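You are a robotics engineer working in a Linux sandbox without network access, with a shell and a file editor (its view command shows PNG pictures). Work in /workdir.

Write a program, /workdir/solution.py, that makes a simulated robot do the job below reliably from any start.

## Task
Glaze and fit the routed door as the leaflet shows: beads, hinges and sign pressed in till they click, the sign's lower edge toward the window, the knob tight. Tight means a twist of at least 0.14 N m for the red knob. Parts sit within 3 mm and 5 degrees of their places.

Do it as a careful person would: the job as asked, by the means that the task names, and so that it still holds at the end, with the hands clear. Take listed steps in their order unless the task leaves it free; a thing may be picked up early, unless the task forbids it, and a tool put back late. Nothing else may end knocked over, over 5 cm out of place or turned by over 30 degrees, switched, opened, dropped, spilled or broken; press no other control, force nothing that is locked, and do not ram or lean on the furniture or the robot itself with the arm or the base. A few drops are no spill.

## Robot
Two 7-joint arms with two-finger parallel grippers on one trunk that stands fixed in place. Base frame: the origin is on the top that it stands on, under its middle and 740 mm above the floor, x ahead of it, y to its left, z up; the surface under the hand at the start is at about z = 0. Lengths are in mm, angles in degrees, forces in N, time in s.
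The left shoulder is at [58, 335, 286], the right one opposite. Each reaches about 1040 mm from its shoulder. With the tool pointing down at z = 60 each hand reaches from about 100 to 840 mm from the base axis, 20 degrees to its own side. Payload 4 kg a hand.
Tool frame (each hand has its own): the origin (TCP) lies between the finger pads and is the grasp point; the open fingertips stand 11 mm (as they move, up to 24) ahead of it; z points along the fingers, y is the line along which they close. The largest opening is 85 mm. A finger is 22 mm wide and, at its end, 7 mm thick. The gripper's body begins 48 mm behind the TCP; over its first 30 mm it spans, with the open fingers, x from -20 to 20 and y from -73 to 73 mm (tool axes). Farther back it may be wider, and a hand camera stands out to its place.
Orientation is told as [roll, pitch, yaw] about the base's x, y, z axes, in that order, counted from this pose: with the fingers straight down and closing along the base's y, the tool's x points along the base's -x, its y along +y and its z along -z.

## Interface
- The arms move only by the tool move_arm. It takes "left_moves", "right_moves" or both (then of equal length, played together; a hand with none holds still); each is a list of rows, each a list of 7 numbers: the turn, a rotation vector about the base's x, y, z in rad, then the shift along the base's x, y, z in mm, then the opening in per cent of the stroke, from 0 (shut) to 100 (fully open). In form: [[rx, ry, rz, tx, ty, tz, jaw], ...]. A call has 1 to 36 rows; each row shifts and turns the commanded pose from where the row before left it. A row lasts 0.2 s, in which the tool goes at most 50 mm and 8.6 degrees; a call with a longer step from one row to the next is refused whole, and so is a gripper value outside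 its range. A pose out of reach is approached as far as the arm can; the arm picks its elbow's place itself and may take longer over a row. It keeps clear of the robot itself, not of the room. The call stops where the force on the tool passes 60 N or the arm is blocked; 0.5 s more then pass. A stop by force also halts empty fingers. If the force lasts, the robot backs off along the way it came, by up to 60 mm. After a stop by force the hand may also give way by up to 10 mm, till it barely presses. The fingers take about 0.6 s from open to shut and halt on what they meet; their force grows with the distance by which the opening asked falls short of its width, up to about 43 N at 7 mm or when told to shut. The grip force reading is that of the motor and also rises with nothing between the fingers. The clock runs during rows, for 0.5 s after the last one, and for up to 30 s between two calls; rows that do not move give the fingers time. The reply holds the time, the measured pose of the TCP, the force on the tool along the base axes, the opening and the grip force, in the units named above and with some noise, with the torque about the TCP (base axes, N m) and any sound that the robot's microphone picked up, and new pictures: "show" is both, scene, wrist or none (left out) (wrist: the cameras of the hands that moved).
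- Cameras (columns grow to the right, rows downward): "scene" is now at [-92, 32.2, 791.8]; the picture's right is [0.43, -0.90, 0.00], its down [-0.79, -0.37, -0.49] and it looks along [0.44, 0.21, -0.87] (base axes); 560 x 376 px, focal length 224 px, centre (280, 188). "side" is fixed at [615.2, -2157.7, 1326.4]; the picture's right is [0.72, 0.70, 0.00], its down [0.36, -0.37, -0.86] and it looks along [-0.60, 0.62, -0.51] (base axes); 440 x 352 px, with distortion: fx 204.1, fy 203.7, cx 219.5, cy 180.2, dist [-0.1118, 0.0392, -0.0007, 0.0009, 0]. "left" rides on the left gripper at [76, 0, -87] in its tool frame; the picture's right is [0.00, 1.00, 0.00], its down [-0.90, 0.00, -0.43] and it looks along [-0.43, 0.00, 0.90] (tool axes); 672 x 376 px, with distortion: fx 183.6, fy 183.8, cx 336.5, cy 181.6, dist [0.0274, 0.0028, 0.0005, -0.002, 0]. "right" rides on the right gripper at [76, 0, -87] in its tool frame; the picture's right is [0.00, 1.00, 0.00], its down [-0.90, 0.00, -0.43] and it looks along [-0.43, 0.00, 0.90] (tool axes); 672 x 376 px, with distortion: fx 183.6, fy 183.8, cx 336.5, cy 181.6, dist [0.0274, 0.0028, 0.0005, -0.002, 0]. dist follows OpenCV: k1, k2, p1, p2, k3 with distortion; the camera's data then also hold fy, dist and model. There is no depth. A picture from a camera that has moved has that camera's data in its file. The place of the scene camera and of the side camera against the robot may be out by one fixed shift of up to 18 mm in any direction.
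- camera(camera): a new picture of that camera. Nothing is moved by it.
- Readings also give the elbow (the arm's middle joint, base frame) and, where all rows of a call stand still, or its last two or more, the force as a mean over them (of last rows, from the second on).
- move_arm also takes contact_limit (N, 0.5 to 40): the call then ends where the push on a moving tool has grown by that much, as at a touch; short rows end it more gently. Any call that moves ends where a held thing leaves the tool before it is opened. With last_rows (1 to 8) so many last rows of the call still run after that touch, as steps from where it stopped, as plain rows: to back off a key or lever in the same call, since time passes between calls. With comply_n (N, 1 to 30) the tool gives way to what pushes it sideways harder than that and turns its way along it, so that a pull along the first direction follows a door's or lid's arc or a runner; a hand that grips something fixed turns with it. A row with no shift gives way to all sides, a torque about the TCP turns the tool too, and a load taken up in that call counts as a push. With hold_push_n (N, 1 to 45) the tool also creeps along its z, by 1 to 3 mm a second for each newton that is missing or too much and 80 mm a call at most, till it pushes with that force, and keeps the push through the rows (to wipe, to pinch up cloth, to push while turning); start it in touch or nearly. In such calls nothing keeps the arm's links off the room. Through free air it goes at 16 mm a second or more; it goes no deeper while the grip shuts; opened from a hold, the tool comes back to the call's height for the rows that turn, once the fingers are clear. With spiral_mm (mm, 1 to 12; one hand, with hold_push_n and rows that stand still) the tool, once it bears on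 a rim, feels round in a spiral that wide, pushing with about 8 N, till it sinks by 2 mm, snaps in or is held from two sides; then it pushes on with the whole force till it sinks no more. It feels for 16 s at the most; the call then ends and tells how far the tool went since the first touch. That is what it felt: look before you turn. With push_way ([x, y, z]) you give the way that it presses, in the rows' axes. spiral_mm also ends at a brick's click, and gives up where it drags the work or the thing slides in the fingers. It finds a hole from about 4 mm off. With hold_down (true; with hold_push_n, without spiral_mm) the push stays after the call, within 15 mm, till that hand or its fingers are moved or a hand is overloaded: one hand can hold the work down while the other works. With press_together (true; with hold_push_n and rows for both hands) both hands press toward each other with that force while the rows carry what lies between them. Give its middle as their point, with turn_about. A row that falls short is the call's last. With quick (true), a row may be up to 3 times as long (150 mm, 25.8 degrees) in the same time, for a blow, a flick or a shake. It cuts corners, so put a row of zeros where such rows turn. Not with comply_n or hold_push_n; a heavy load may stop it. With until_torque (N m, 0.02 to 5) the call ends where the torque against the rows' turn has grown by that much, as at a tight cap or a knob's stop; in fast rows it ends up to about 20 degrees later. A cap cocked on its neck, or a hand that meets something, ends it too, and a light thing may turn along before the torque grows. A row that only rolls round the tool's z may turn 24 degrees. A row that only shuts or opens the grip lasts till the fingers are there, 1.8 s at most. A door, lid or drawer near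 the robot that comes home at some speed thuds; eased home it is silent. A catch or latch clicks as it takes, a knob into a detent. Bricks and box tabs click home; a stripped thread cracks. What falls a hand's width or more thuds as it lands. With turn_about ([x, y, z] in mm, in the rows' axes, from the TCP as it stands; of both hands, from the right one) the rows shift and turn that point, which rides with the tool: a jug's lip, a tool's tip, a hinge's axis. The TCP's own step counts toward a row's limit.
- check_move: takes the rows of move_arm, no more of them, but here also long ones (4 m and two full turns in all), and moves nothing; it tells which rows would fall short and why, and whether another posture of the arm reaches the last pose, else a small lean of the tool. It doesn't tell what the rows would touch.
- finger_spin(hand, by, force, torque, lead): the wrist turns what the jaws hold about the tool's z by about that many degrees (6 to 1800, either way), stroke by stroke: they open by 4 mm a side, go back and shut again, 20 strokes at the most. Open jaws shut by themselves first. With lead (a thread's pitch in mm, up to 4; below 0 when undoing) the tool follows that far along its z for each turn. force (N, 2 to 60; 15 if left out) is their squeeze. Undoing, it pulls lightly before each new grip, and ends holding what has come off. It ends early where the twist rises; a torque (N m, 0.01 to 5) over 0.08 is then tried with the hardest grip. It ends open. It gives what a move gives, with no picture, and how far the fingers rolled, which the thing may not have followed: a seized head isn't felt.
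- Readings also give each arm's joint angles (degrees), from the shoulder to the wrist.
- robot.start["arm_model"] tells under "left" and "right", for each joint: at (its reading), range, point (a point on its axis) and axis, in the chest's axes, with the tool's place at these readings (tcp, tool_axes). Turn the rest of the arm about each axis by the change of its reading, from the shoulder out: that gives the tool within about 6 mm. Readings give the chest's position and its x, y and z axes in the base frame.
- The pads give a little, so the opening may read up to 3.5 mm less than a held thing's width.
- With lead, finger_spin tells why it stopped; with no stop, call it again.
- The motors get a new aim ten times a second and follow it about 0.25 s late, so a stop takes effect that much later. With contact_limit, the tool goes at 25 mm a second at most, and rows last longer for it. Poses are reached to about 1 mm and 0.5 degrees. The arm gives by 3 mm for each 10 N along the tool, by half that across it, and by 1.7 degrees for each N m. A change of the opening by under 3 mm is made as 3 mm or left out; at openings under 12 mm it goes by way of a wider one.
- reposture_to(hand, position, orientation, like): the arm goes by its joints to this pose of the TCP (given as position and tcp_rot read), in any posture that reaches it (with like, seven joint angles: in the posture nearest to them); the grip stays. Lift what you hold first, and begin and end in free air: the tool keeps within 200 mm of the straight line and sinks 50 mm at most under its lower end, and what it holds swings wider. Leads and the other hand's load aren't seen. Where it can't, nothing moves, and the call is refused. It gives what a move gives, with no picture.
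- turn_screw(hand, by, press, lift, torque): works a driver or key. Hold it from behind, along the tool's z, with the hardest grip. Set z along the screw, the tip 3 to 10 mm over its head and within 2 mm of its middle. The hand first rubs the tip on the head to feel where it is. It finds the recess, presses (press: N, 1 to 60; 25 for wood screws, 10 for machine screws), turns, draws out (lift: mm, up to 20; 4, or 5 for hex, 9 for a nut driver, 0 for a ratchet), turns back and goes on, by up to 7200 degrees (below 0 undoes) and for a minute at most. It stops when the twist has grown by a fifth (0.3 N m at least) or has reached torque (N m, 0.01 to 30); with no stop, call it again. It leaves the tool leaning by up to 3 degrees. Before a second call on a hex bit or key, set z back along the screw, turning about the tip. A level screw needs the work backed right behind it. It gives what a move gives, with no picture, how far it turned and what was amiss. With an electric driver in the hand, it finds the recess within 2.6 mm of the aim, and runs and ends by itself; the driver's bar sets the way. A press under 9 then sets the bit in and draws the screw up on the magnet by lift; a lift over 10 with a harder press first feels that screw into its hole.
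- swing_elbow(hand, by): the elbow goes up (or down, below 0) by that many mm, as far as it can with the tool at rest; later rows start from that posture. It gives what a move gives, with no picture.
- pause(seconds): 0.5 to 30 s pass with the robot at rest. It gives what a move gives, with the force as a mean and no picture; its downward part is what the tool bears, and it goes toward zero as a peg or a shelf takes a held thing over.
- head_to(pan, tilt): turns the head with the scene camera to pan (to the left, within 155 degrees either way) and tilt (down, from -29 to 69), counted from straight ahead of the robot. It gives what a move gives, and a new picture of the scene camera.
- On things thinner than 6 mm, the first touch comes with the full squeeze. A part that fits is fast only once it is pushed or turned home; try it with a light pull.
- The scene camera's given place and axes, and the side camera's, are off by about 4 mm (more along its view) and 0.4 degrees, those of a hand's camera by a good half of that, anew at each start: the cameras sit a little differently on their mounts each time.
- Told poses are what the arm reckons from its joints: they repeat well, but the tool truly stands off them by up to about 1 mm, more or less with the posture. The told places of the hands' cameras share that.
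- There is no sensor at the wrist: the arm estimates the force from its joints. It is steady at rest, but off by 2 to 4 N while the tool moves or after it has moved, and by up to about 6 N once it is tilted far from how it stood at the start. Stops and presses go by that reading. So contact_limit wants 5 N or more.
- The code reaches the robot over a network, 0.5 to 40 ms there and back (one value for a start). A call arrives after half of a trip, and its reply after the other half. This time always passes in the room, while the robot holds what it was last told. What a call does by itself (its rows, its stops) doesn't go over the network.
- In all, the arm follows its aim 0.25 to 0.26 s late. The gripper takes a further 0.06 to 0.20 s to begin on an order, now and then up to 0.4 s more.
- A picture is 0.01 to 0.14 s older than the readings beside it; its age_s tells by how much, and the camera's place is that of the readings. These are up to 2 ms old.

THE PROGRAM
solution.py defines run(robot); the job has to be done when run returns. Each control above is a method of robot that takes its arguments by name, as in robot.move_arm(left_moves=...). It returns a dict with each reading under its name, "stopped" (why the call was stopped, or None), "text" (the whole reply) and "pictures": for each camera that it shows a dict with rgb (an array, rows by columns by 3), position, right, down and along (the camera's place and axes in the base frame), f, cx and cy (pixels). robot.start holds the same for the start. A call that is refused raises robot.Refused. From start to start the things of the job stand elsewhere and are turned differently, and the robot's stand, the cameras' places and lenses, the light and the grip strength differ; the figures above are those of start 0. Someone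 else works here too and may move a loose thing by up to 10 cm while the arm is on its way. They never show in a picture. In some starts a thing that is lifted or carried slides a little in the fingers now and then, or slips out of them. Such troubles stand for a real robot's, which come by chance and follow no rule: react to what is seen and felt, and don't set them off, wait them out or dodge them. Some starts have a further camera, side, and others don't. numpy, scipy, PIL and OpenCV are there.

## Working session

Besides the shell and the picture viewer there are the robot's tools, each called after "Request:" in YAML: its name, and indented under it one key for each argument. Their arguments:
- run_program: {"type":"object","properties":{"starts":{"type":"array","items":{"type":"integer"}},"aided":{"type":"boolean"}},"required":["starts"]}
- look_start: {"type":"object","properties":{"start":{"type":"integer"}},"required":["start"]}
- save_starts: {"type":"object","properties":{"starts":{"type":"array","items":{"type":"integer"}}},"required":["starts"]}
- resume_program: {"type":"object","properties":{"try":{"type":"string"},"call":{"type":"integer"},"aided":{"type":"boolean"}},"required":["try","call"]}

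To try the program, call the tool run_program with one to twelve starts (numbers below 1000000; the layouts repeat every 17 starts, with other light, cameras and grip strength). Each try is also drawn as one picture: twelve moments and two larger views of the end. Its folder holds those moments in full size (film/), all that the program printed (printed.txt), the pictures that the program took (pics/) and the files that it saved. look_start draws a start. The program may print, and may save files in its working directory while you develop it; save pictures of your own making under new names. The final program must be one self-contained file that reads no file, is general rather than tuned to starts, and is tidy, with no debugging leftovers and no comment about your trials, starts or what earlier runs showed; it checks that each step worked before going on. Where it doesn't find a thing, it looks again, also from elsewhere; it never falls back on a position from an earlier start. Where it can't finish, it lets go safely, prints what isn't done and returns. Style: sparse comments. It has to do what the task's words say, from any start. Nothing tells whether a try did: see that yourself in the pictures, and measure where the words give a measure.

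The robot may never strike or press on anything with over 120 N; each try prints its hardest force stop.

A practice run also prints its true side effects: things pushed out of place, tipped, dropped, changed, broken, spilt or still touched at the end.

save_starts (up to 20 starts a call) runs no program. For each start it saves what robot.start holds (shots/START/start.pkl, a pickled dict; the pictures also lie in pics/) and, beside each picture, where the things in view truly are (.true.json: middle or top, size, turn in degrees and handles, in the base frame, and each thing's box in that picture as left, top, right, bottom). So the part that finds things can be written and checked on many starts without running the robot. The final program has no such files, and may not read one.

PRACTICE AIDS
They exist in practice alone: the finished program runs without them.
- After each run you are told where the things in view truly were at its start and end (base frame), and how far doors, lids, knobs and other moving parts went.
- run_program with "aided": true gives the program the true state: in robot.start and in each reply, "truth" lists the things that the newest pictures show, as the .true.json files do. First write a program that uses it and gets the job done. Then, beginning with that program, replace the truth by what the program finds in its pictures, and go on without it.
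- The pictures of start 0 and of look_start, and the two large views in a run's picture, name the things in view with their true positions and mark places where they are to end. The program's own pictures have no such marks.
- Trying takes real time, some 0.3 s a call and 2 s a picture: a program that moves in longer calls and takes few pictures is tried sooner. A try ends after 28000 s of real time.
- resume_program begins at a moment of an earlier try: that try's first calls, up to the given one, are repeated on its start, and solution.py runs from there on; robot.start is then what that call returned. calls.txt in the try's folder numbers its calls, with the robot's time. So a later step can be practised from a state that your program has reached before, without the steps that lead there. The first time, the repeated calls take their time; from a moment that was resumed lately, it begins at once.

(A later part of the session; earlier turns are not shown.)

View /workdir/v/a.png

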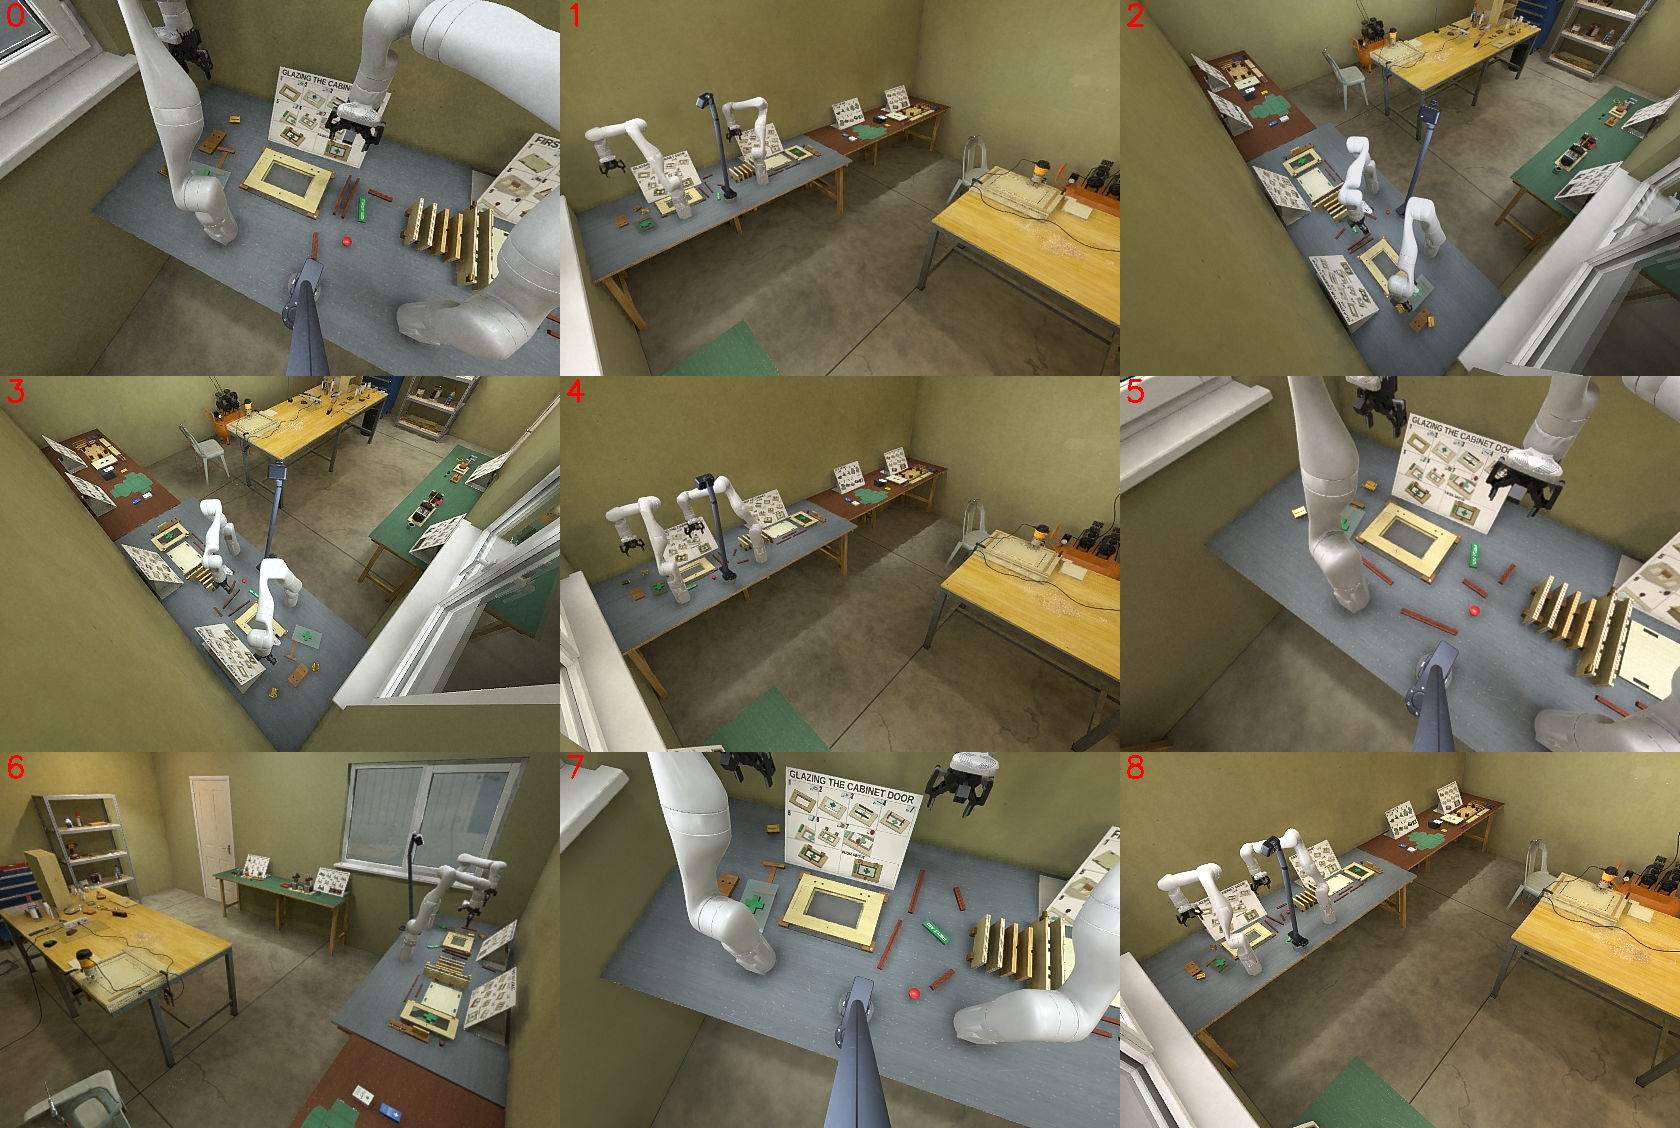

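View /workdir/v/b.png

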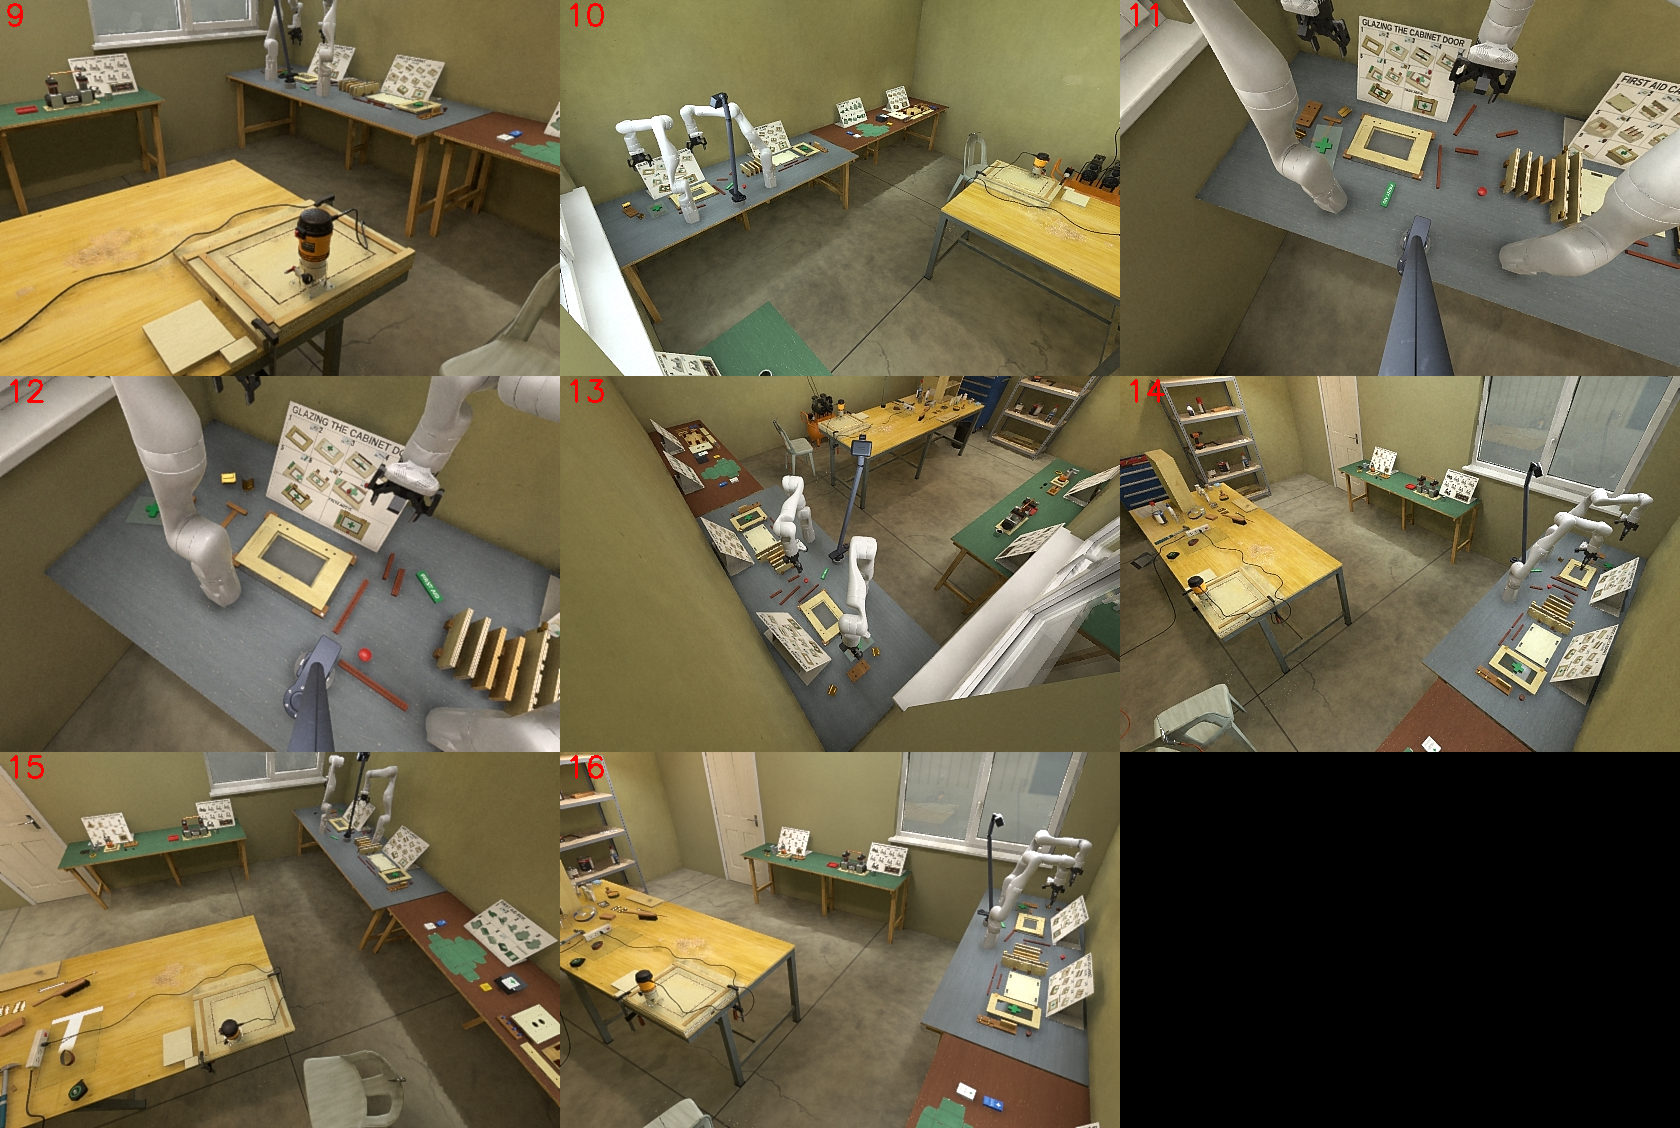

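Request:
look_start:
  start: 7

```text
time_s: 0.0
left_position: [506.5, 473.1, 262.6]
left_tcp_rot: [0.0, -0.2, 0.0]
left_contact_force: [0.0, 0.0, 0.0]
left_moment: [0.0, 0.0, 0.0]
left_grip_width: 85.1
left_grasp_force: 0.0
left_joint angles: [5.7, 25.9, 36.3, 85.6, -15.8, 73.4, -147.8]
left_elbow: [246.9, 318.1, 663.1]
right_position: [536.8, -84.7, 285.1]
right_tcp_rot: [0.0, 0.0, 0.0]
right_contact_force: [0.0, 0.0, 0.0]
right_moment: [0.0, 0.0, 0.0]
right_grip_width: 85.1
right_grasp_force: 0.0
right_joint angles: [14.1, 34.7, -25.1, 65.5, 14.1, 82.7, 142.9]
right_elbow: [292.0, -278.0, 633.0]
chest position: [0.2, 0.2, 285.9]
chest axes: [[1.0, -0.0004, 0.0], [0.0004, 1.0, 0.0], [0.0, 0.0, 1.0]]
head pan, tilt: [17.5, 67.7]
pictures: runs/002_start7/pics/000_scene.png, runs/002_start7/pics/000_right.png, runs/002_start7/pics/000_left.png, runs/002_start7/pics/000_side.png
```

```bash
cd /workdir; cat > lib0.py <<'EOF'
import numpy as np, cv2, pickle, time
from scipy.spatial.transform import Rotation as Rot
R0 = np.diag([-1.0, 1.0, -1.0])
def rpy2R(rpy): return Rot.from_euler('xyz', rpy, degrees=True).as_matrix() @ R0
def R2rpy(R): return Rot.from_matrix(R @ R0.T).as_euler('xyz', degrees=True)
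class Arm:
    def __init__(s, robot, side):
        s.robot, s.side = robot, side
        s.take(robot.start); s.p = s.mp.copy(); s.R = s.mR.copy(); s.jaw = 100
    def take(s, r):
        s.last = r
        s.mp = np.array(r[s.side + '_position']); s.mR = rpy2R(r[s.side + '_tcp_rot'])
    def rows(s, p, R, jaw, step=45, ang=8):
        d = np.array(p, float) - s.p
        rv = Rot.from_matrix(R @ s.R.T).as_rotvec()
        n = int(max(1, np.ceil(np.linalg.norm(d) / step), np.ceil(np.degrees(np.linalg.norm(rv)) / ang)))
        return [list(rv / n) + list(d / n) + [jaw]] * n
    def go(s, p=None, R=None, jaw=None, step=45, ang=8, **kw):
        p = s.p if p is None else np.array(p, float); R = s.R if R is None else R
        if jaw is not None: s.jaw = jaw
        rows = s.rows(p, R, s.jaw, step, ang)
        while rows:
            r = s.robot.move_arm(**{s.side + '_moves': rows[:36]}, **kw); rows = rows[36:]
            s.take(r)
            if r['stopped']: break
        if r['stopped'] or np.linalg.norm(s.mp - p) > 8:
            print('short', r['stopped'], p, s.mp); s.p = s.mp.copy(); s.R = s.mR.copy()
        else: s.p = p.copy(); s.R = R.copy()
        return r
    def snap(s, name):
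        r = s.robot.camera(camera=s.side)
        pic = r['pictures'][s.side]
        pickle.dump(dict(pic=pic, truth=r.get('truth'), p=s.mp, R=s.mR), open(name + '.pkl', 'wb'))
        return pic
def camR(look, up_hint):
    """tool rotation so that the camera looks along `look`, picture-down toward up_hint"""
    a = np.array(look, float); a /= np.linalg.norm(a)
    d = np.array(up_hint, float); d -= a * (d @ a); d /= np.linalg.norm(d)
    r = np.cross(d, a)
    C = np.array([[0, 1, 0], [-0.902, 0, -0.4318], [-0.4318, 0, 0.902]]).T
    return np.array([r, d, a]).T @ C.T
CAMP = np.array([76, 0, -87.])
EOF
cat > body.py <<'EOF'
def run(robot):
    L, R = Arm(robot, 'left'), Arm(robot, 'right')
    print(robot.start.keys())
    print(robot.start.get('truth'))
    # leaflet
    for i, (p, pitch) in enumerate([((420, 177, 260), -25), ((470, 177, 250), -25),  ((490, 260, 260), -25), ((490, 100, 260), -25), ((460, 260, 170), -25), ((460, 100, 170), -25)]):
        r = R.go(p, rpy2R([0, pitch, 0]))
        if i == 0: print(r['text']); print(r.keys())
        R.snap(f'leaf{i}')
    R.go((350, 210, 200), rpy2R([0, 0, 0])); R.snap('door0')
    R.go((350, 210, 120), rpy2R([0, 25, 0])); R.snap('door1')
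    R.go((330, 210, 80), rpy2R([0, 0, 0])); R.snap('door2')
    R.go((350, -70, 120), rpy2R([0, 0, 0]));
    R.go((350, -70, 60), rpy2R([0, 0, 0])); R.snap('beads')
    R.go((200, -50, 60), rpy2R([0, 0, 0])); R.snap('knob')
    L.go((548, 580, 60), rpy2R([0, 0, 0])); L.snap('hinge')
    L.go((300, 560, 100), rpy2R([0, 0, 0])); L.snap('pane')
EOF
cat lib0.py body.py > solution.py
```

```text
(no output)
```

Request:
run_program:
  starts: [0]
  aided: true

```text
start 0: the program ran to its end; ended at 23 s after 27 calls; force stops 0; side effects: none; picture: runs/003_start0/film.png
truly, at the start (base frame, mm): window pane middle [211.0, 521.0, 16.0], turned -84.0 degrees; long glazing bead middle [381.0, -11.0, 9.0], turned -2.0 degrees; long glazing bead middle [380.0, -44.0, 9.0], turned -2.0 degrees; short glazing bead middle [439.0, -146.0, 6.0], turned -2.0 degrees; short glazing bead middle [146.0, 16.0, 6.0], turned -74.0 degrees; first aid sign middle [349.0, -98.0, 6.0], turned 102.0 degrees; knock-in hinge middle [170.0, 688.0, 13.0], turned 86.0 degrees; knock-in hinge middle [548.0, 580.0, 13.0], turned 109.0 degrees; red knob middle [201.0, -79.0, 16.0], turned -100.0 degrees; hinge block middle [390.0, 600.0, 8.0], turned -90.0 degrees; routed door frame middle [350.0, 210.0, 21.0], turned -90.0 degrees; pane rest middle [315.0, 509.0, 7.0], turned 11.0 degrees; leaflet middle [615.0, 177.0, 133.0], turned -87.0 degrees; end board middle [360.0, -266.0, 46.0], turned -90.0 degrees; end board middle [360.0, -310.0, 46.0], turned -90.0 degrees
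truly, at the end (base frame, mm): window pane middle [211.0, 521.0, 16.0], turned -84.0 degrees; long glazing bead middle [381.0, -11.0, 9.0], turned -2.0 degrees; long glazing bead middle [380.0, -44.0, 9.0], turned -2.0 degrees; short glazing bead middle [146.0, 16.0, 6.0], turned -74.0 degrees; first aid sign middle [349.0, -98.0, 6.0], turned 102.0 degrees; knock-in hinge middle [170.0, 688.0, 13.0], turned 86.0 degrees; knock-in hinge middle [548.0, 580.0, 13.0], turned 109.0 degrees; red knob middle [201.0, -79.0, 16.0], turned -100.0 degrees; pane rest middle [315.0, 509.0, 7.0], turned 11.0 degrees; hinge block middle [390.0, 600.0, 8.0], turned -90.0 degrees; end board middle [360.0, -266.0, 46.0], turned -90.0 degrees; routed door frame middle [350.0, 210.0, 21.0], turned -90.0 degrees; end board middle [360.0, -310.0, 46.0], turned -90.0 degrees; grooved shelf middle [360.0, -354.0, 42.0], turned -90.0 degrees; board stand middle [360.0, -376.0, 15.0], turned -90.0 degrees; grooved shelf middle [360.0, -398.0, 42.0], turned -90.0 degrees
0]}, {'name': 'knock-in hinge', 'centre': [170.0, 688.0, 13.0], 'size': [48.0, 39.0, 34.0], 'yaw': 86.0, 'tilt': 25, 'foot_top_z': [-11.0, 37.0]}, {'name': 'knock-in hinge', 'centre': [548.0, 580.0, 13.0], 'size': [48.0, 39.0, 34.0], 'yaw': 109.0, 'tilt': 25, 'foot_top_z': [-11.0, 37.0]}, {'name': 'red knob', 'centre': [201.0, -79.0, 16.0], 'size': [32.0, 32.0, 31.0], 'yaw': -100.0, 'tilt': 0, 'foot_top_z': [0.0, 31.0]}, {'name': 'hinge block', 'centre': [390.0, 600.0, 8.0], 'size': [64.0, 130.0, 16.0], 'yaw': -90.0, 'tilt': 0, 'foot_top_z': [0.0, 16.0]}, {'name': 'routed door frame', 'centre': [350.0, 210.0, 21.0], 'size': [300.0, 200.0, 30.0], 'yaw': -90.0, 'tilt': 0, 'foot_top_z': [6.0, 36.0]}, {'name': 'pane rest', 'centre':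 [315.0, 509.0, 7.0], 'size': [134.0, 80.0, 14.0], 'yaw': 11.0, 'tilt': 0, 'foot_top_z': [0.0, 14.0]}, {'name': 'leaflet', 'centre': [615.0, 177.0, 133.0], 'size': [420.0, 193.0, 265.0], 'yaw': -87.0, 'tilt': 0, 'foot_top_z': [0.0, 265.0]}, {'name': 'end board', 'centre': [360.0, -266.0, 46.0], 'size': [12.0, 163.0, 66.0], 'yaw': -90.0, 'tilt': 0, 'foot_top_z': [13.0, 79.0]}, {'name': 'end board', 'centre': [360.0, -310.0, 46.0], 'size': [12.0, 163.0, 66.0], 'yaw': -90.0, 'tilt': 0, 'foot_top_z': [13.0, 79.0]}]
time_s: 1.5
left_position: [441.8, 610.6, 302.9]
left_tcp_rot: [0.0, -0.1, 0.0]
left_contact_force: [-0.2, -0.1, 0.0]
left_moment: [0.01, -0.07, -0.12]
left_grip_width: 85.1
left_grasp_force: 0.0
left_joint angles: [-18.8, 24.0, 27.4, 78.8, -11.0, 79.8, -133.9]
left_elbow: [223.2, 392.1, 668.9]
right_position: [420.1, 177.8, 259.7]
right_tcp_rot: [-0.2, -24.7, 0.2]
right_contact_force: [1.1, -0.8, -1.9]
right_moment: [-0.01, -0.22, 0.15]
right_grip_width: 85.1
right_grasp_force: 0.1
right_joint angles: [71.2, 37.2, 10.9, 67.8, 17.1, 65.0, 111.2]
right_elbow: [147.9, -90.0, 620.1]
right joints allow a turn about the tool's z of: [330.0, -70.0]
chest position: [-0.0, 0.0, 285.7]
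chest axes: [[1.0, 0.0001, 0.0], [-0.0001, 1.0, 0.0], [0.0, 0.0, 1.0]]
head pan, tilt: [25.3, 60.7]
dict_keys(['stopped', 'text', 'time_s', 'left_position', 'left_tcp_rot', 'left_contact_force', 'left_moment', 'left_grip_width', 'left_grasp_force', 'left_joint angles', 'left_elbow', 'right_position', 'right_tcp_rot', 'right_contact_force', 'right_moment', 'right_grip_width', 'right_grasp_force', 'right_joint angles', 'right_elbow', "right joints allow a turn about the tool's z of", 'chest position', 'chest axes', 'head pan, tilt', 'truth', 'pictures'])
```

```bash
cd /workdir; ls -R runs | head -70; cat runs/003_start0/calls.txt | head -10
```

```text
runs:
002_start7
003_start0

runs/002_start7:
pics

runs/002_start7/pics:
000_left.json
000_left.png
000_right.json
000_right.png
000_scene.json
000_scene.png
000_side.json
000_side.png

runs/003_start0:
beads.pkl
calls.txt
door0.pkl
door1.pkl
door2.pkl
film
film.png
hinge.pkl
knob.pkl
leaf0.pkl
leaf1.pkl
leaf2.pkl
leaf3.pkl
leaf4.pkl
leaf5.pkl
pane.pkl
pics
printed.txt
solution.py

runs/003_start0/film:
00_0s.png
01_0s.png
02_6s.png
03_6s.png
04_12s.png
05_12s.png
06_17s.png
07_17s.png
08_23s.png
09_23s.png
10_23s.png
11_23s.png

runs/003_start0/pics:
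000_left.json
000_left.png
000_right.json
000_right.png
000_scene.json
000_scene.png
000_side.json
000_side.png
002_right.json
002_right.png
004_right.json
004_right.png
006_right.json
006_right.png
009_right.json
009_right.png
011_right.json
1 1.5 s move_arm
2 1.5 s camera
3 2.4 s move_arm
4 2.4 s camera
5 4.2 s move_arm
6 4.2 s camera
7 6.4 s move_arm
8 6.4 s camera
9 8.7 s move_arm
10 8.7 s camera
```

View /workdir/runs/003_start0/film.png

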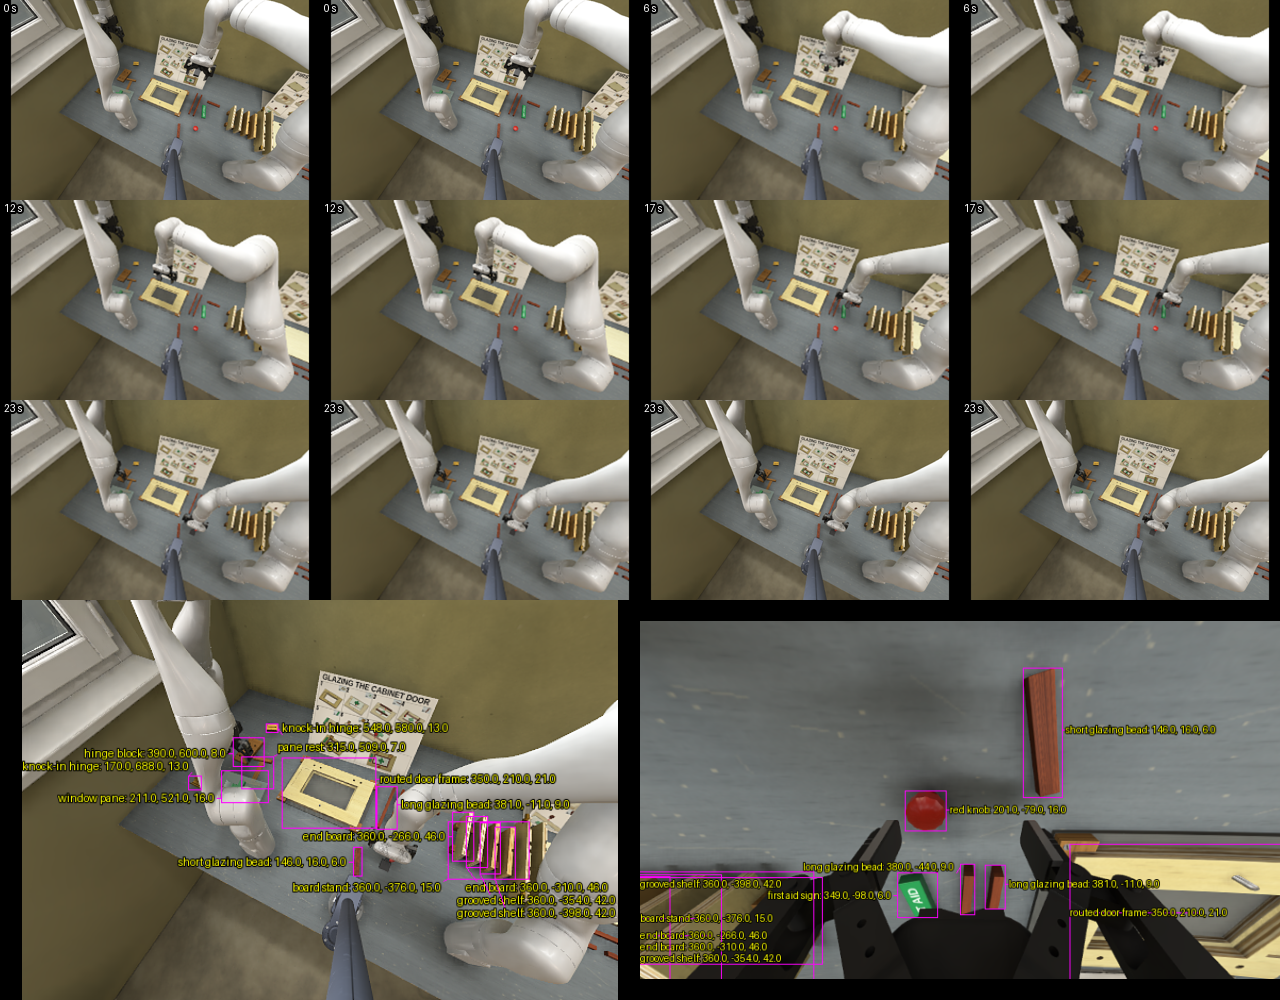

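```bash
cd /workdir; cat > mont.py <<'EOF'
import sys, pickle, cv2, numpy as np
def load(f):
    if f.endswith('.pkl'): return pickle.load(open(f,'rb'))['pic']['rgb'][:,:,::-1].copy()
    return cv2.imread(f)
def mont(files, out, cols=2, sc=1.0, crop=None):
    ims=[load(f) if isinstance(f,str) else f for f in files]
    if crop: ims=[i[crop[1]:crop[3],crop[0]:crop[2]] for i in ims]
    ims=[cv2.resize(i,None,fx=sc,fy=sc,interpolation=cv2.INTER_CUBIC) for i in ims]
    h=max(i.shape[0] for i in ims); w=max(i.shape[1] for i in ims)
    ims=[cv2.copyMakeBorder(i,0,h-i.shape[0],0,w-i.shape[1],0) for i in ims]
    while len(ims)%cols: ims.append(ims[0]*0)
    cv2.imwrite(out,np.vstack([np.hstack(ims[i:i+cols]) for i in range(0,len(ims),cols)]))
if __name__=='__main__':
    mont(sys.argv[4:],sys.argv[1],int(sys.argv[2]),float(sys.argv[3]))
EOF
python3 mont.py v/a.png 2 1.3 runs/003_start0/leaf?.pkl
```

```text
(no output)
```

View /workdir/v/a.png

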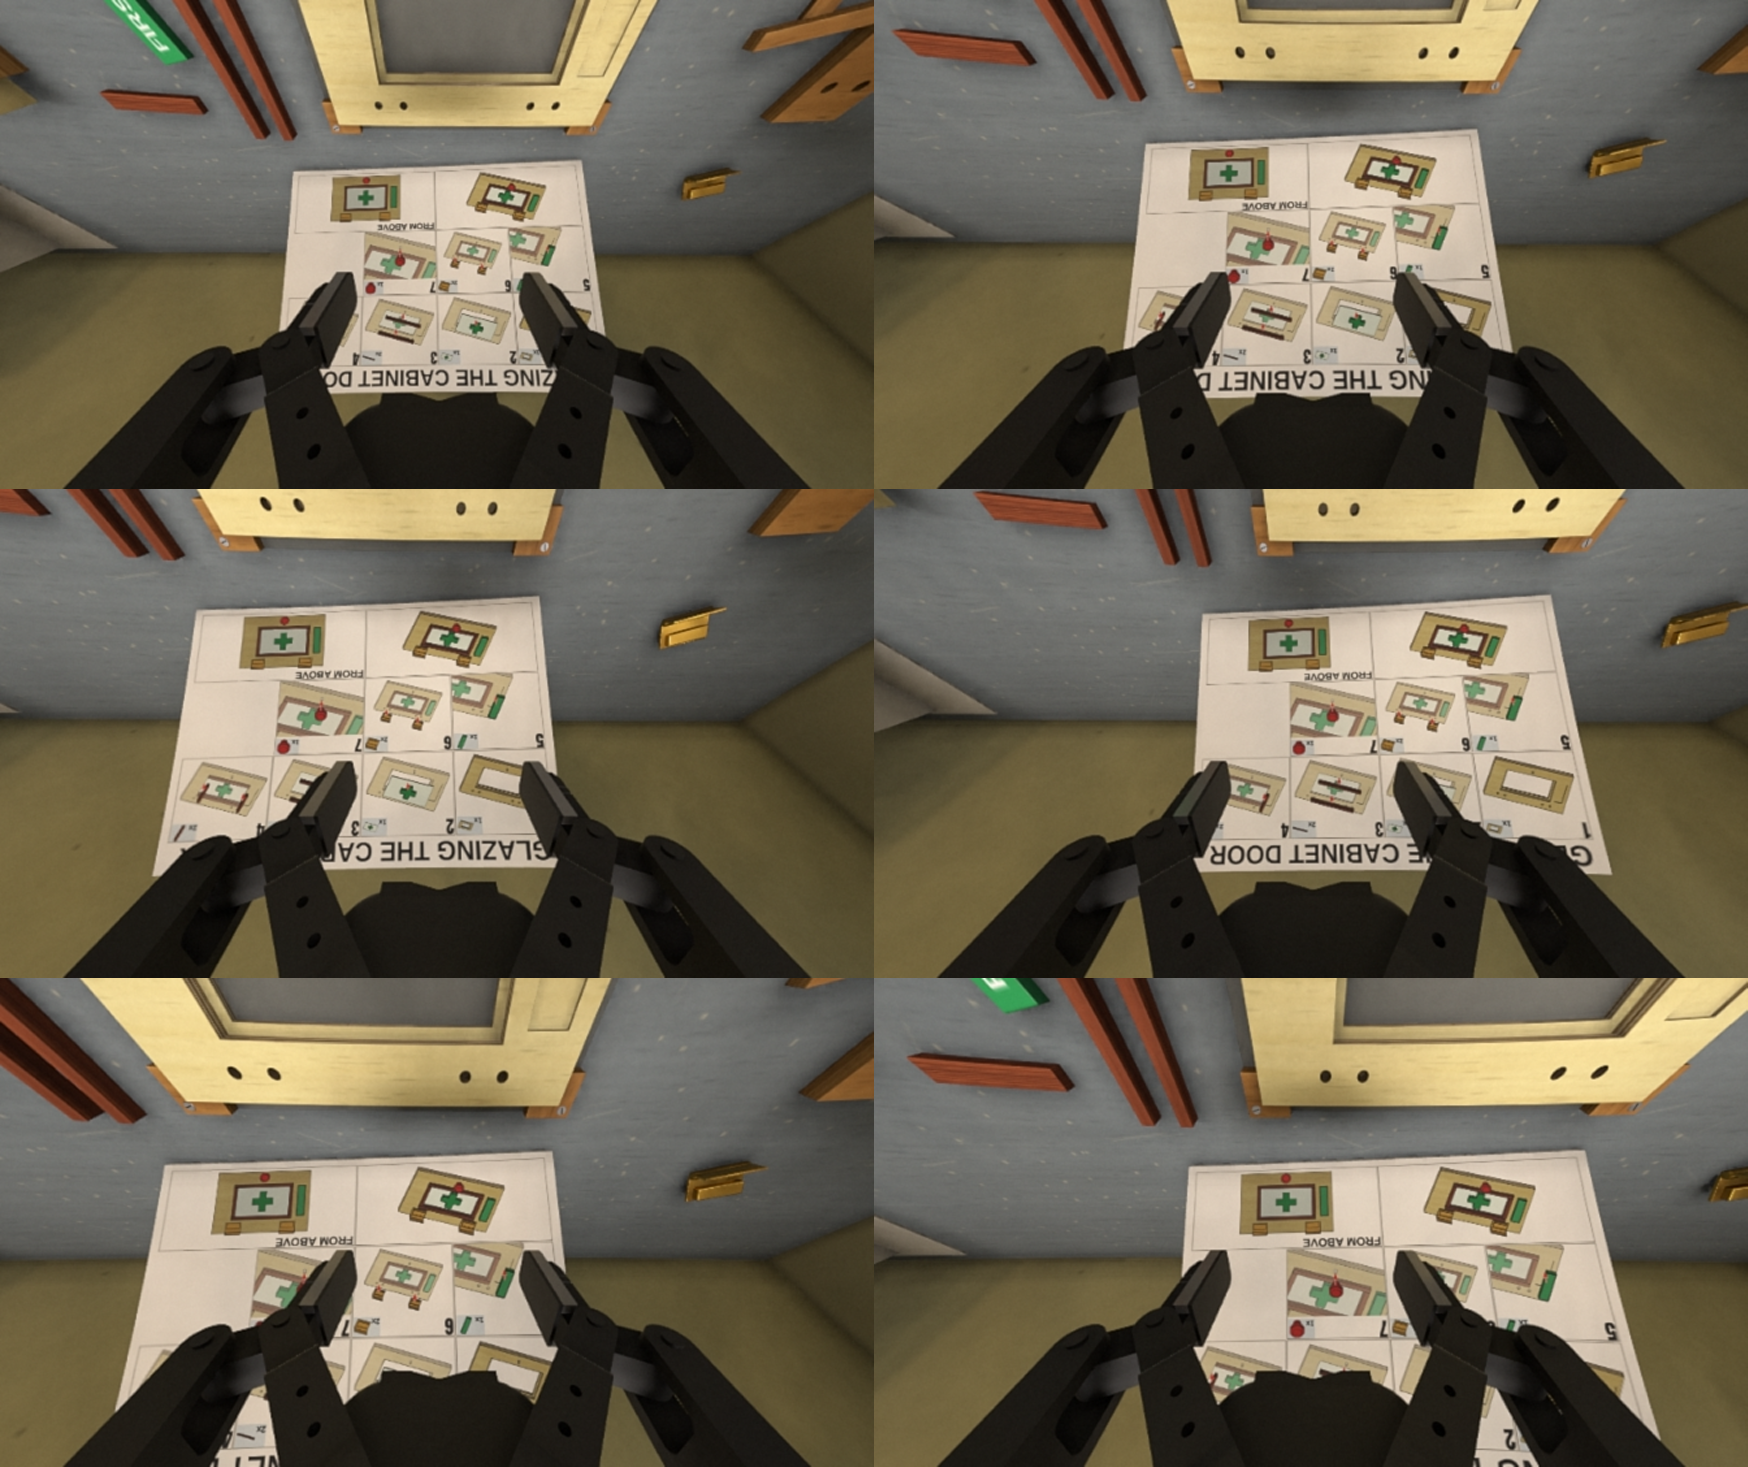

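```bash
cd /workdir; cd runs/003_start0; python3 ../../mont.py ../../v/a.png 2 1.4 door0.pkl door1.pkl door2.pkl beads.pkl hinge.pkl pane.pkl
```

```text
(no output)
```

View /workdir/v/a.png

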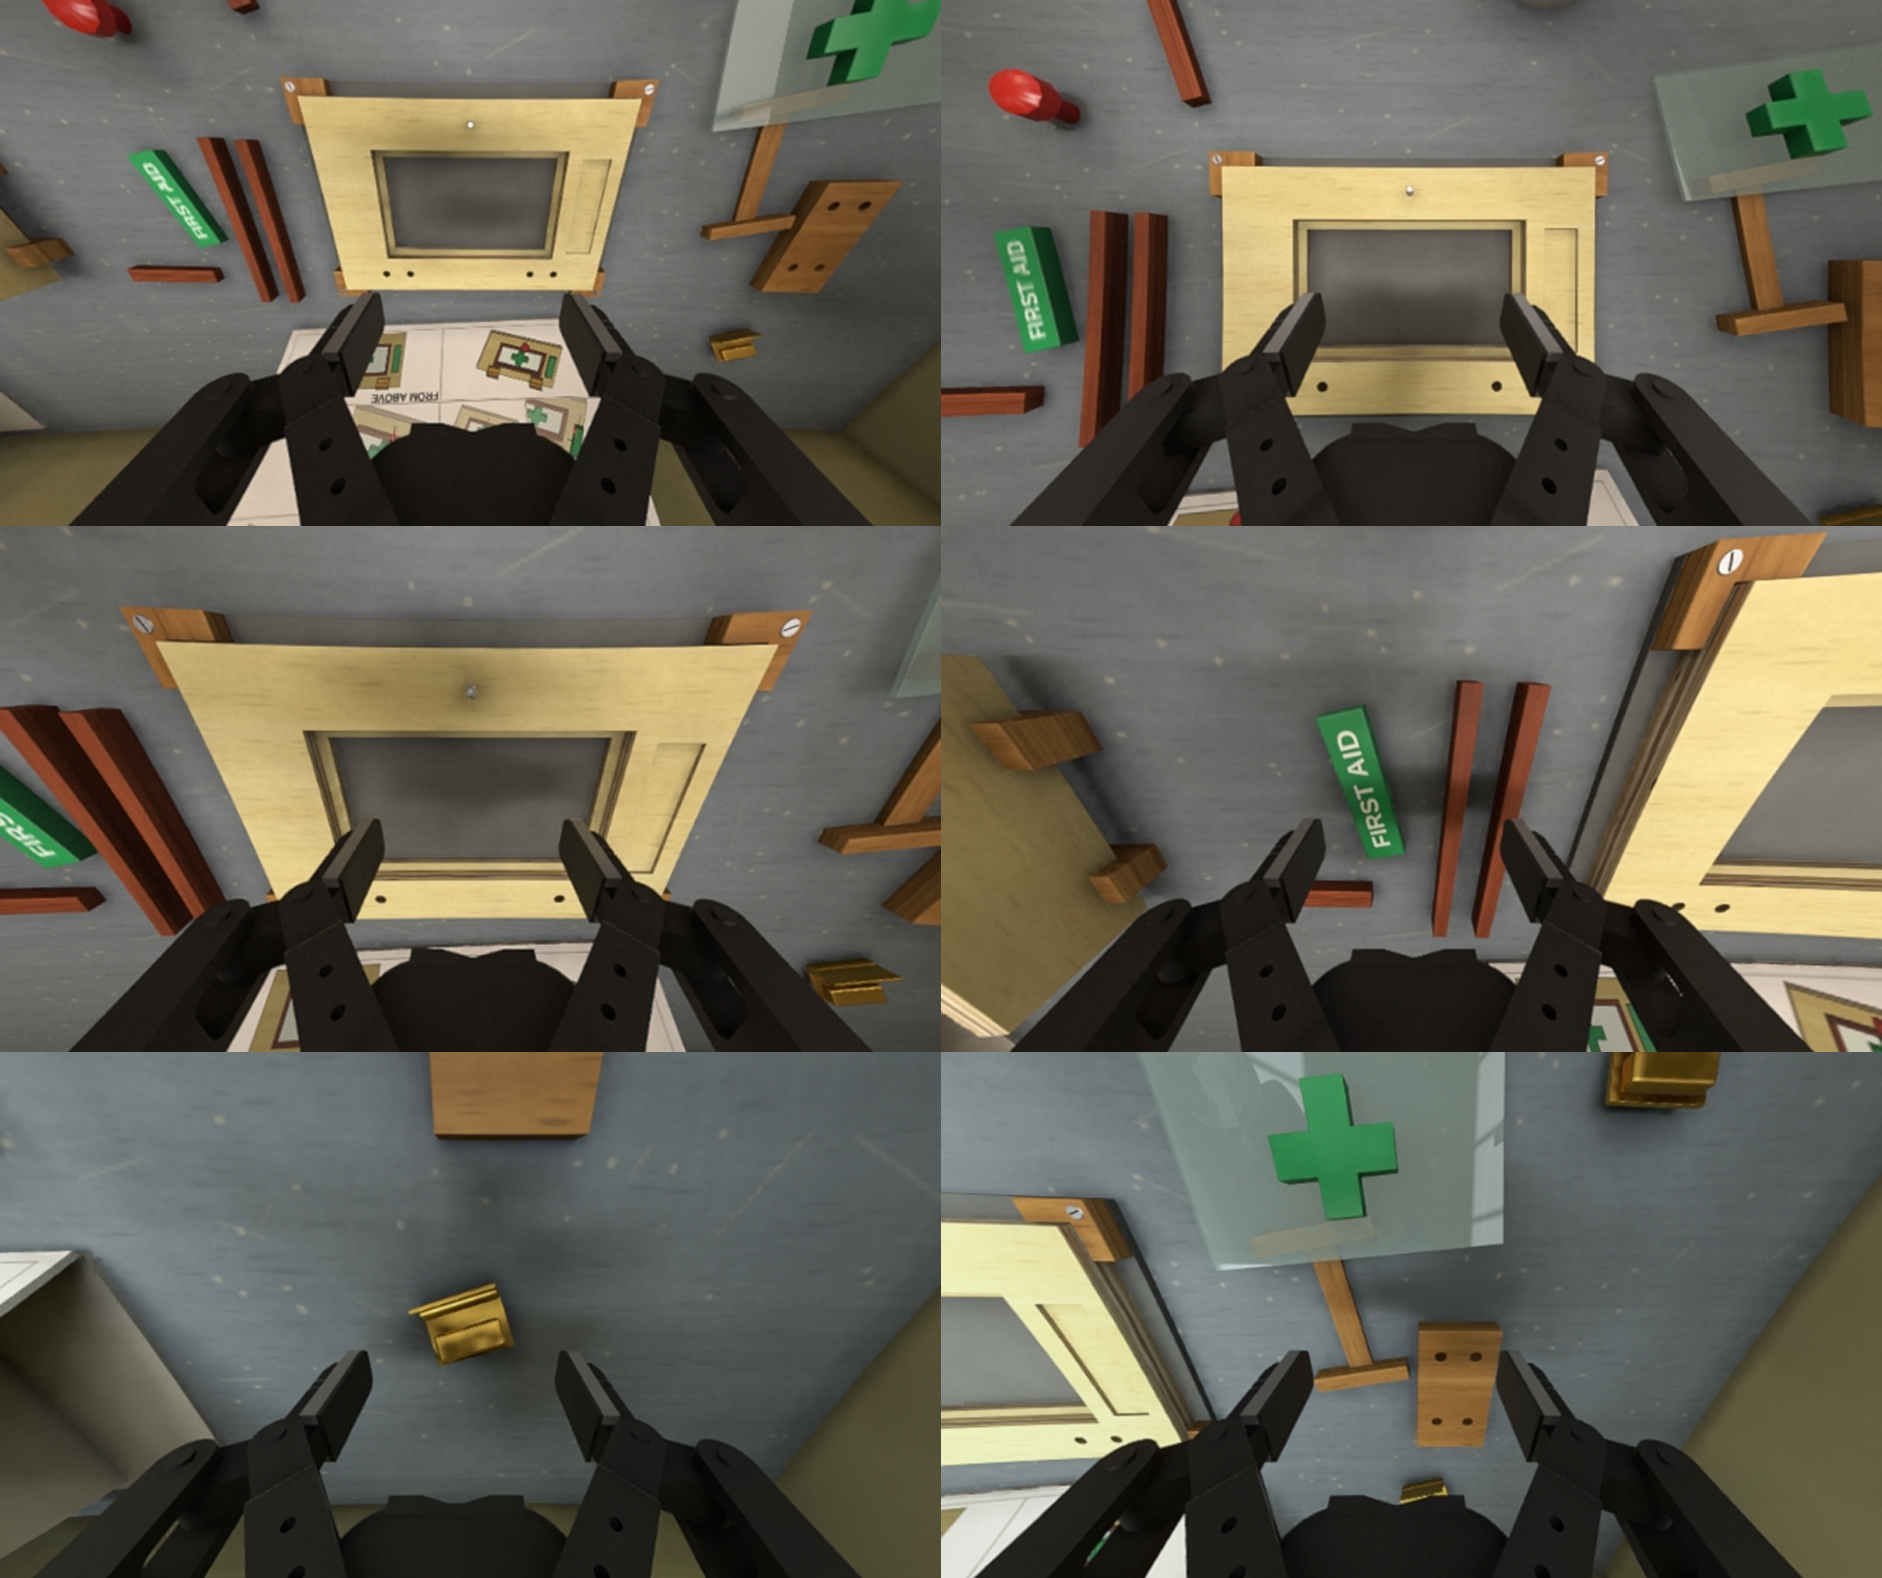

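```bash
cd /workdir; cat >> lib0.py <<'EOF'
def view(A, target, az, tilt, dist, name, px_up=0.0, roll=0):
    """tool yaw az, pitched by tilt (neg: camera lower); target put px_up (tan) above the picture centre"""
    R = Rot.from_euler('z', az, degrees=True).as_matrix() @ rpy2R([roll, tilt, 0])
    d = np.array([-0.4318, 0, 0.902]) + px_up * np.array([0.902, 0, 0.4318]); d /= np.linalg.norm(d)
    p = np.array(target) - R @ (CAMP + d * dist)
    print(name, p.round())
    q = A.p.copy(); q[2] = max(q[2], 110); A.go(q)
    A.go([p[0], p[1], max(p[2], 110)], R); A.go(p, R)
    A.snap(name)
EOF
cat > body.py <<'EOF'
def run(robot):
    L, R = Arm(robot, 'left'), Arm(robot, 'right')
    R.go(jaw=0); L.go(jaw=0)
    h = (548, 580, 13)
    for i, (az, tilt) in enumerate([(19, 20), (19, -30), (64, -25), (109, -10), (109, -40), (-26, -25), (-71, -10), (-71, -40), (-116, -25), (-161, -30)]):
        view(L, h, az, tilt, 135 if tilt > -35 else 150, f'h{i}', 0.25)
    L.go((400, 600, 200), rpy2R([0, 0, -80]))
    for i, (az, tilt) in enumerate([(-84, 20), (-84, -30), (-130, -25)]):
        view(L, (211, 521, 20), az, tilt, 160, f'p{i}', 0.25)
    L.go((400, 600, 250), rpy2R([0, 0, 0]))
    for i, (az, tilt) in enumerate([(0, 20), (60, -35), (90, -40)]):
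        view(R, (201, -79, 16), az, tilt, 135, f'k{i}', 0.35)
    for i, (t, az, tilt) in enumerate([((290, -28, 9), 0, -35), ((146, 16, 6), 106, -35), ((349, -98, 6), 12, -35), ((349, -98, 6), 12, 20)]):
        view(R, t, az, tilt, 140, f'b{i}', 0.35)
    for i, (t, az, tilt) in enumerate([((350, 210, 24), 0, 25), ((280, 210, 24), 90, -30), ((350, 320, 24), 90, 10), ((350, 320, 24), 0, -20), ((420, 210, 24), 0, -20), ((350, 120, 24), -60, -20), ((350, 120, 24), 0, 25), ((350, 300, 24), 0, 25)]):
        view(R, t, az, tilt, 170 if i == 0 else 140, f'd{i}', 0.25)
EOF
cat lib0.py body.py > solution.py
```

```text
(no output)
```

Request:
run_program:
  starts: [0]

```text
start 0: the program ran to its end; ended at 122 s after 116 calls; force stops 0; side effects: none; picture: runs/004_start0/film.png
truly, at the start (base frame, mm): window pane middle [211.0, 521.0, 16.0], turned -84.0 degrees; long glazing bead middle [381.0, -11.0, 9.0], turned -2.0 degrees; long glazing bead middle [380.0, -44.0, 9.0], turned -2.0 degrees; short glazing bead middle [439.0, -146.0, 6.0], turned -2.0 degrees; short glazing bead middle [146.0, 16.0, 6.0], turned -74.0 degrees; first aid sign middle [349.0, -98.0, 6.0], turned 102.0 degrees; knock-in hinge middle [170.0, 688.0, 13.0], turned 86.0 degrees; knock-in hinge middle [548.0, 580.0, 13.0], turned 109.0 degrees; red knob middle [201.0, -79.0, 16.0], turned -100.0 degrees; hinge block middle [390.0, 600.0, 8.0], turned -90.0 degrees; routed door frame middle [350.0, 210.0, 21.0], turned -90.0 degrees; pane rest middle [315.0, 509.0, 7.0], turned 11.0 degrees; leaflet middle [615.0, 177.0, 133.0], turned -87.0 degrees; end board middle [360.0, -266.0, 46.0], turned -90.0 degrees; end board middle [360.0, -310.0, 46.0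], turned -90.0 degrees
truly, at the end (base frame, mm): window pane middle [211.0, 521.0, 16.0], turned -84.0 degrees; long glazing bead middle [381.0, -11.0, 9.0], turned -2.0 degrees; long glazing bead middle [380.0, -44.0, 9.0], turned -2.0 degrees; short glazing bead middle [439.0, -146.0, 6.0], turned -2.0 degrees; short glazing bead middle [146.0, 16.0, 6.0], turned -74.0 degrees; first aid sign middle [349.0, -98.0, 6.0], turned 102.0 degrees; knock-in hinge middle [170.0, 688.0, 13.0], turned 86.0 degrees; knock-in hinge middle [548.0, 580.0, 13.0], turned 109.0 degrees; red knob middle [201.0, -79.0, 16.0], turned -100.0 degrees; routed door frame middle [350.0, 210.0, 21.0], turned -90.0 degrees; leaflet middle [615.0, 177.0, 133.0], turned -87.0 degrees; hinge block middle [390.0, 600.0, 8.0], turned -90.0 degrees; pane rest middle [315.0, 509.0, 7.0], turned 11.0 degrees
h0 [606. 600.  39.]
short stopped in row 6 (left hand): the arm was blocked (hand on something outside); the commanded pose is now the measured one [606.1594583  600.02590747 110.        ] [590.8 598.2 113.9]
short stopped in row 2 (left hand): the arm was blocked (hand on something outside); the commanded pose is now the measured one [606.1594583  600.02590747  38.78593016] [590.2 599.1  60.1]
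h1 [567. 586.  77.]
h2 [559. 603.  75.]
h3 [535. 618.  66.]
short None [534.85459425 618.17703038 110.        ] [553.1 606.3 109.7]
short None [534.85459425 618.17703038  66.08659353] [553.  605.8 109.3]
h4 [549. 577.  88.]
short None [549.08165953 576.85863262 110.        ] [553.1 605.5 109.5]
short None [549.08165953 576.85863262  88.4912754 ] [553.1 605.5 109.5]
h5 [571. 569.  75.]
h6 [561. 542.  66.]
h7 [547. 583.  88.]
h8 [537. 557.  75.]
h9 [529. 574.  77.]
p0 [218. 456.  71.]
short None [217.81384752 456.17057137 110.        ] [239.1 474.1 121.2]
short None [217.81384752 456.17057137  70.51421147] [238.8 473.6 120.7]
p1 [211. 518. 102.]
p2 [204. 513. 102.]
k0 [275. -79.  39.]
k1 [213. -59.  90.]
short None [212.53616792 -59.01877104 110.        ] [231.  -64.6 109.8]
short None [212.53616792 -59.01877104  89.7601667 ] [231.3 -64.6 109.6]
k2 [201. -62.  91.]
short None [201.         -62.44408347 110.        ] [231.3 -64.5 110.3]
short None [201.         -62.44408347  91.49037356] [231.4 -64.5 110.2]
b0 [310. -28.  87.]
b1 [141.  35.  84.]
short None [140.54984606  35.00694557 110.        ] [248.8  -4.3 110.8]
short None [140.54984606  35.00694557  83.5170032 ] [246.2  -1.8 110.2]
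b2 [368. -94.  84.]
b3 [422. -82.  34.]
d0 [422. 210.  78.]
d1 [280. 226.  91.]
d2 [350. 376.  65.]
short None [350.         375.96368429 110.        ] [320.3 313.6 109.2]
short None [350.         375.96368429  65.07357816] [321.7 314.2 109.1]
d3 [378. 320.  88.]
d4 [448. 210.  88.]
d5 [364.  96.  88.]
d6 [415. 120.  49.]
d7 [415. 300.  49.]
short None [414.68739227 300.         110.        ] [414.3 213.9 109.4]
short None [414.68739227 300.          49.18956259] [413.6 216.7 106.7]
```

```bash
cd /workdir; python3 -c "
from mont import *
mont([f'runs/004_start0/h{i}.pkl' for i in range(10)],'v/a.png',4,3,(256,70,416,210))"
```

```text
(no output)
```

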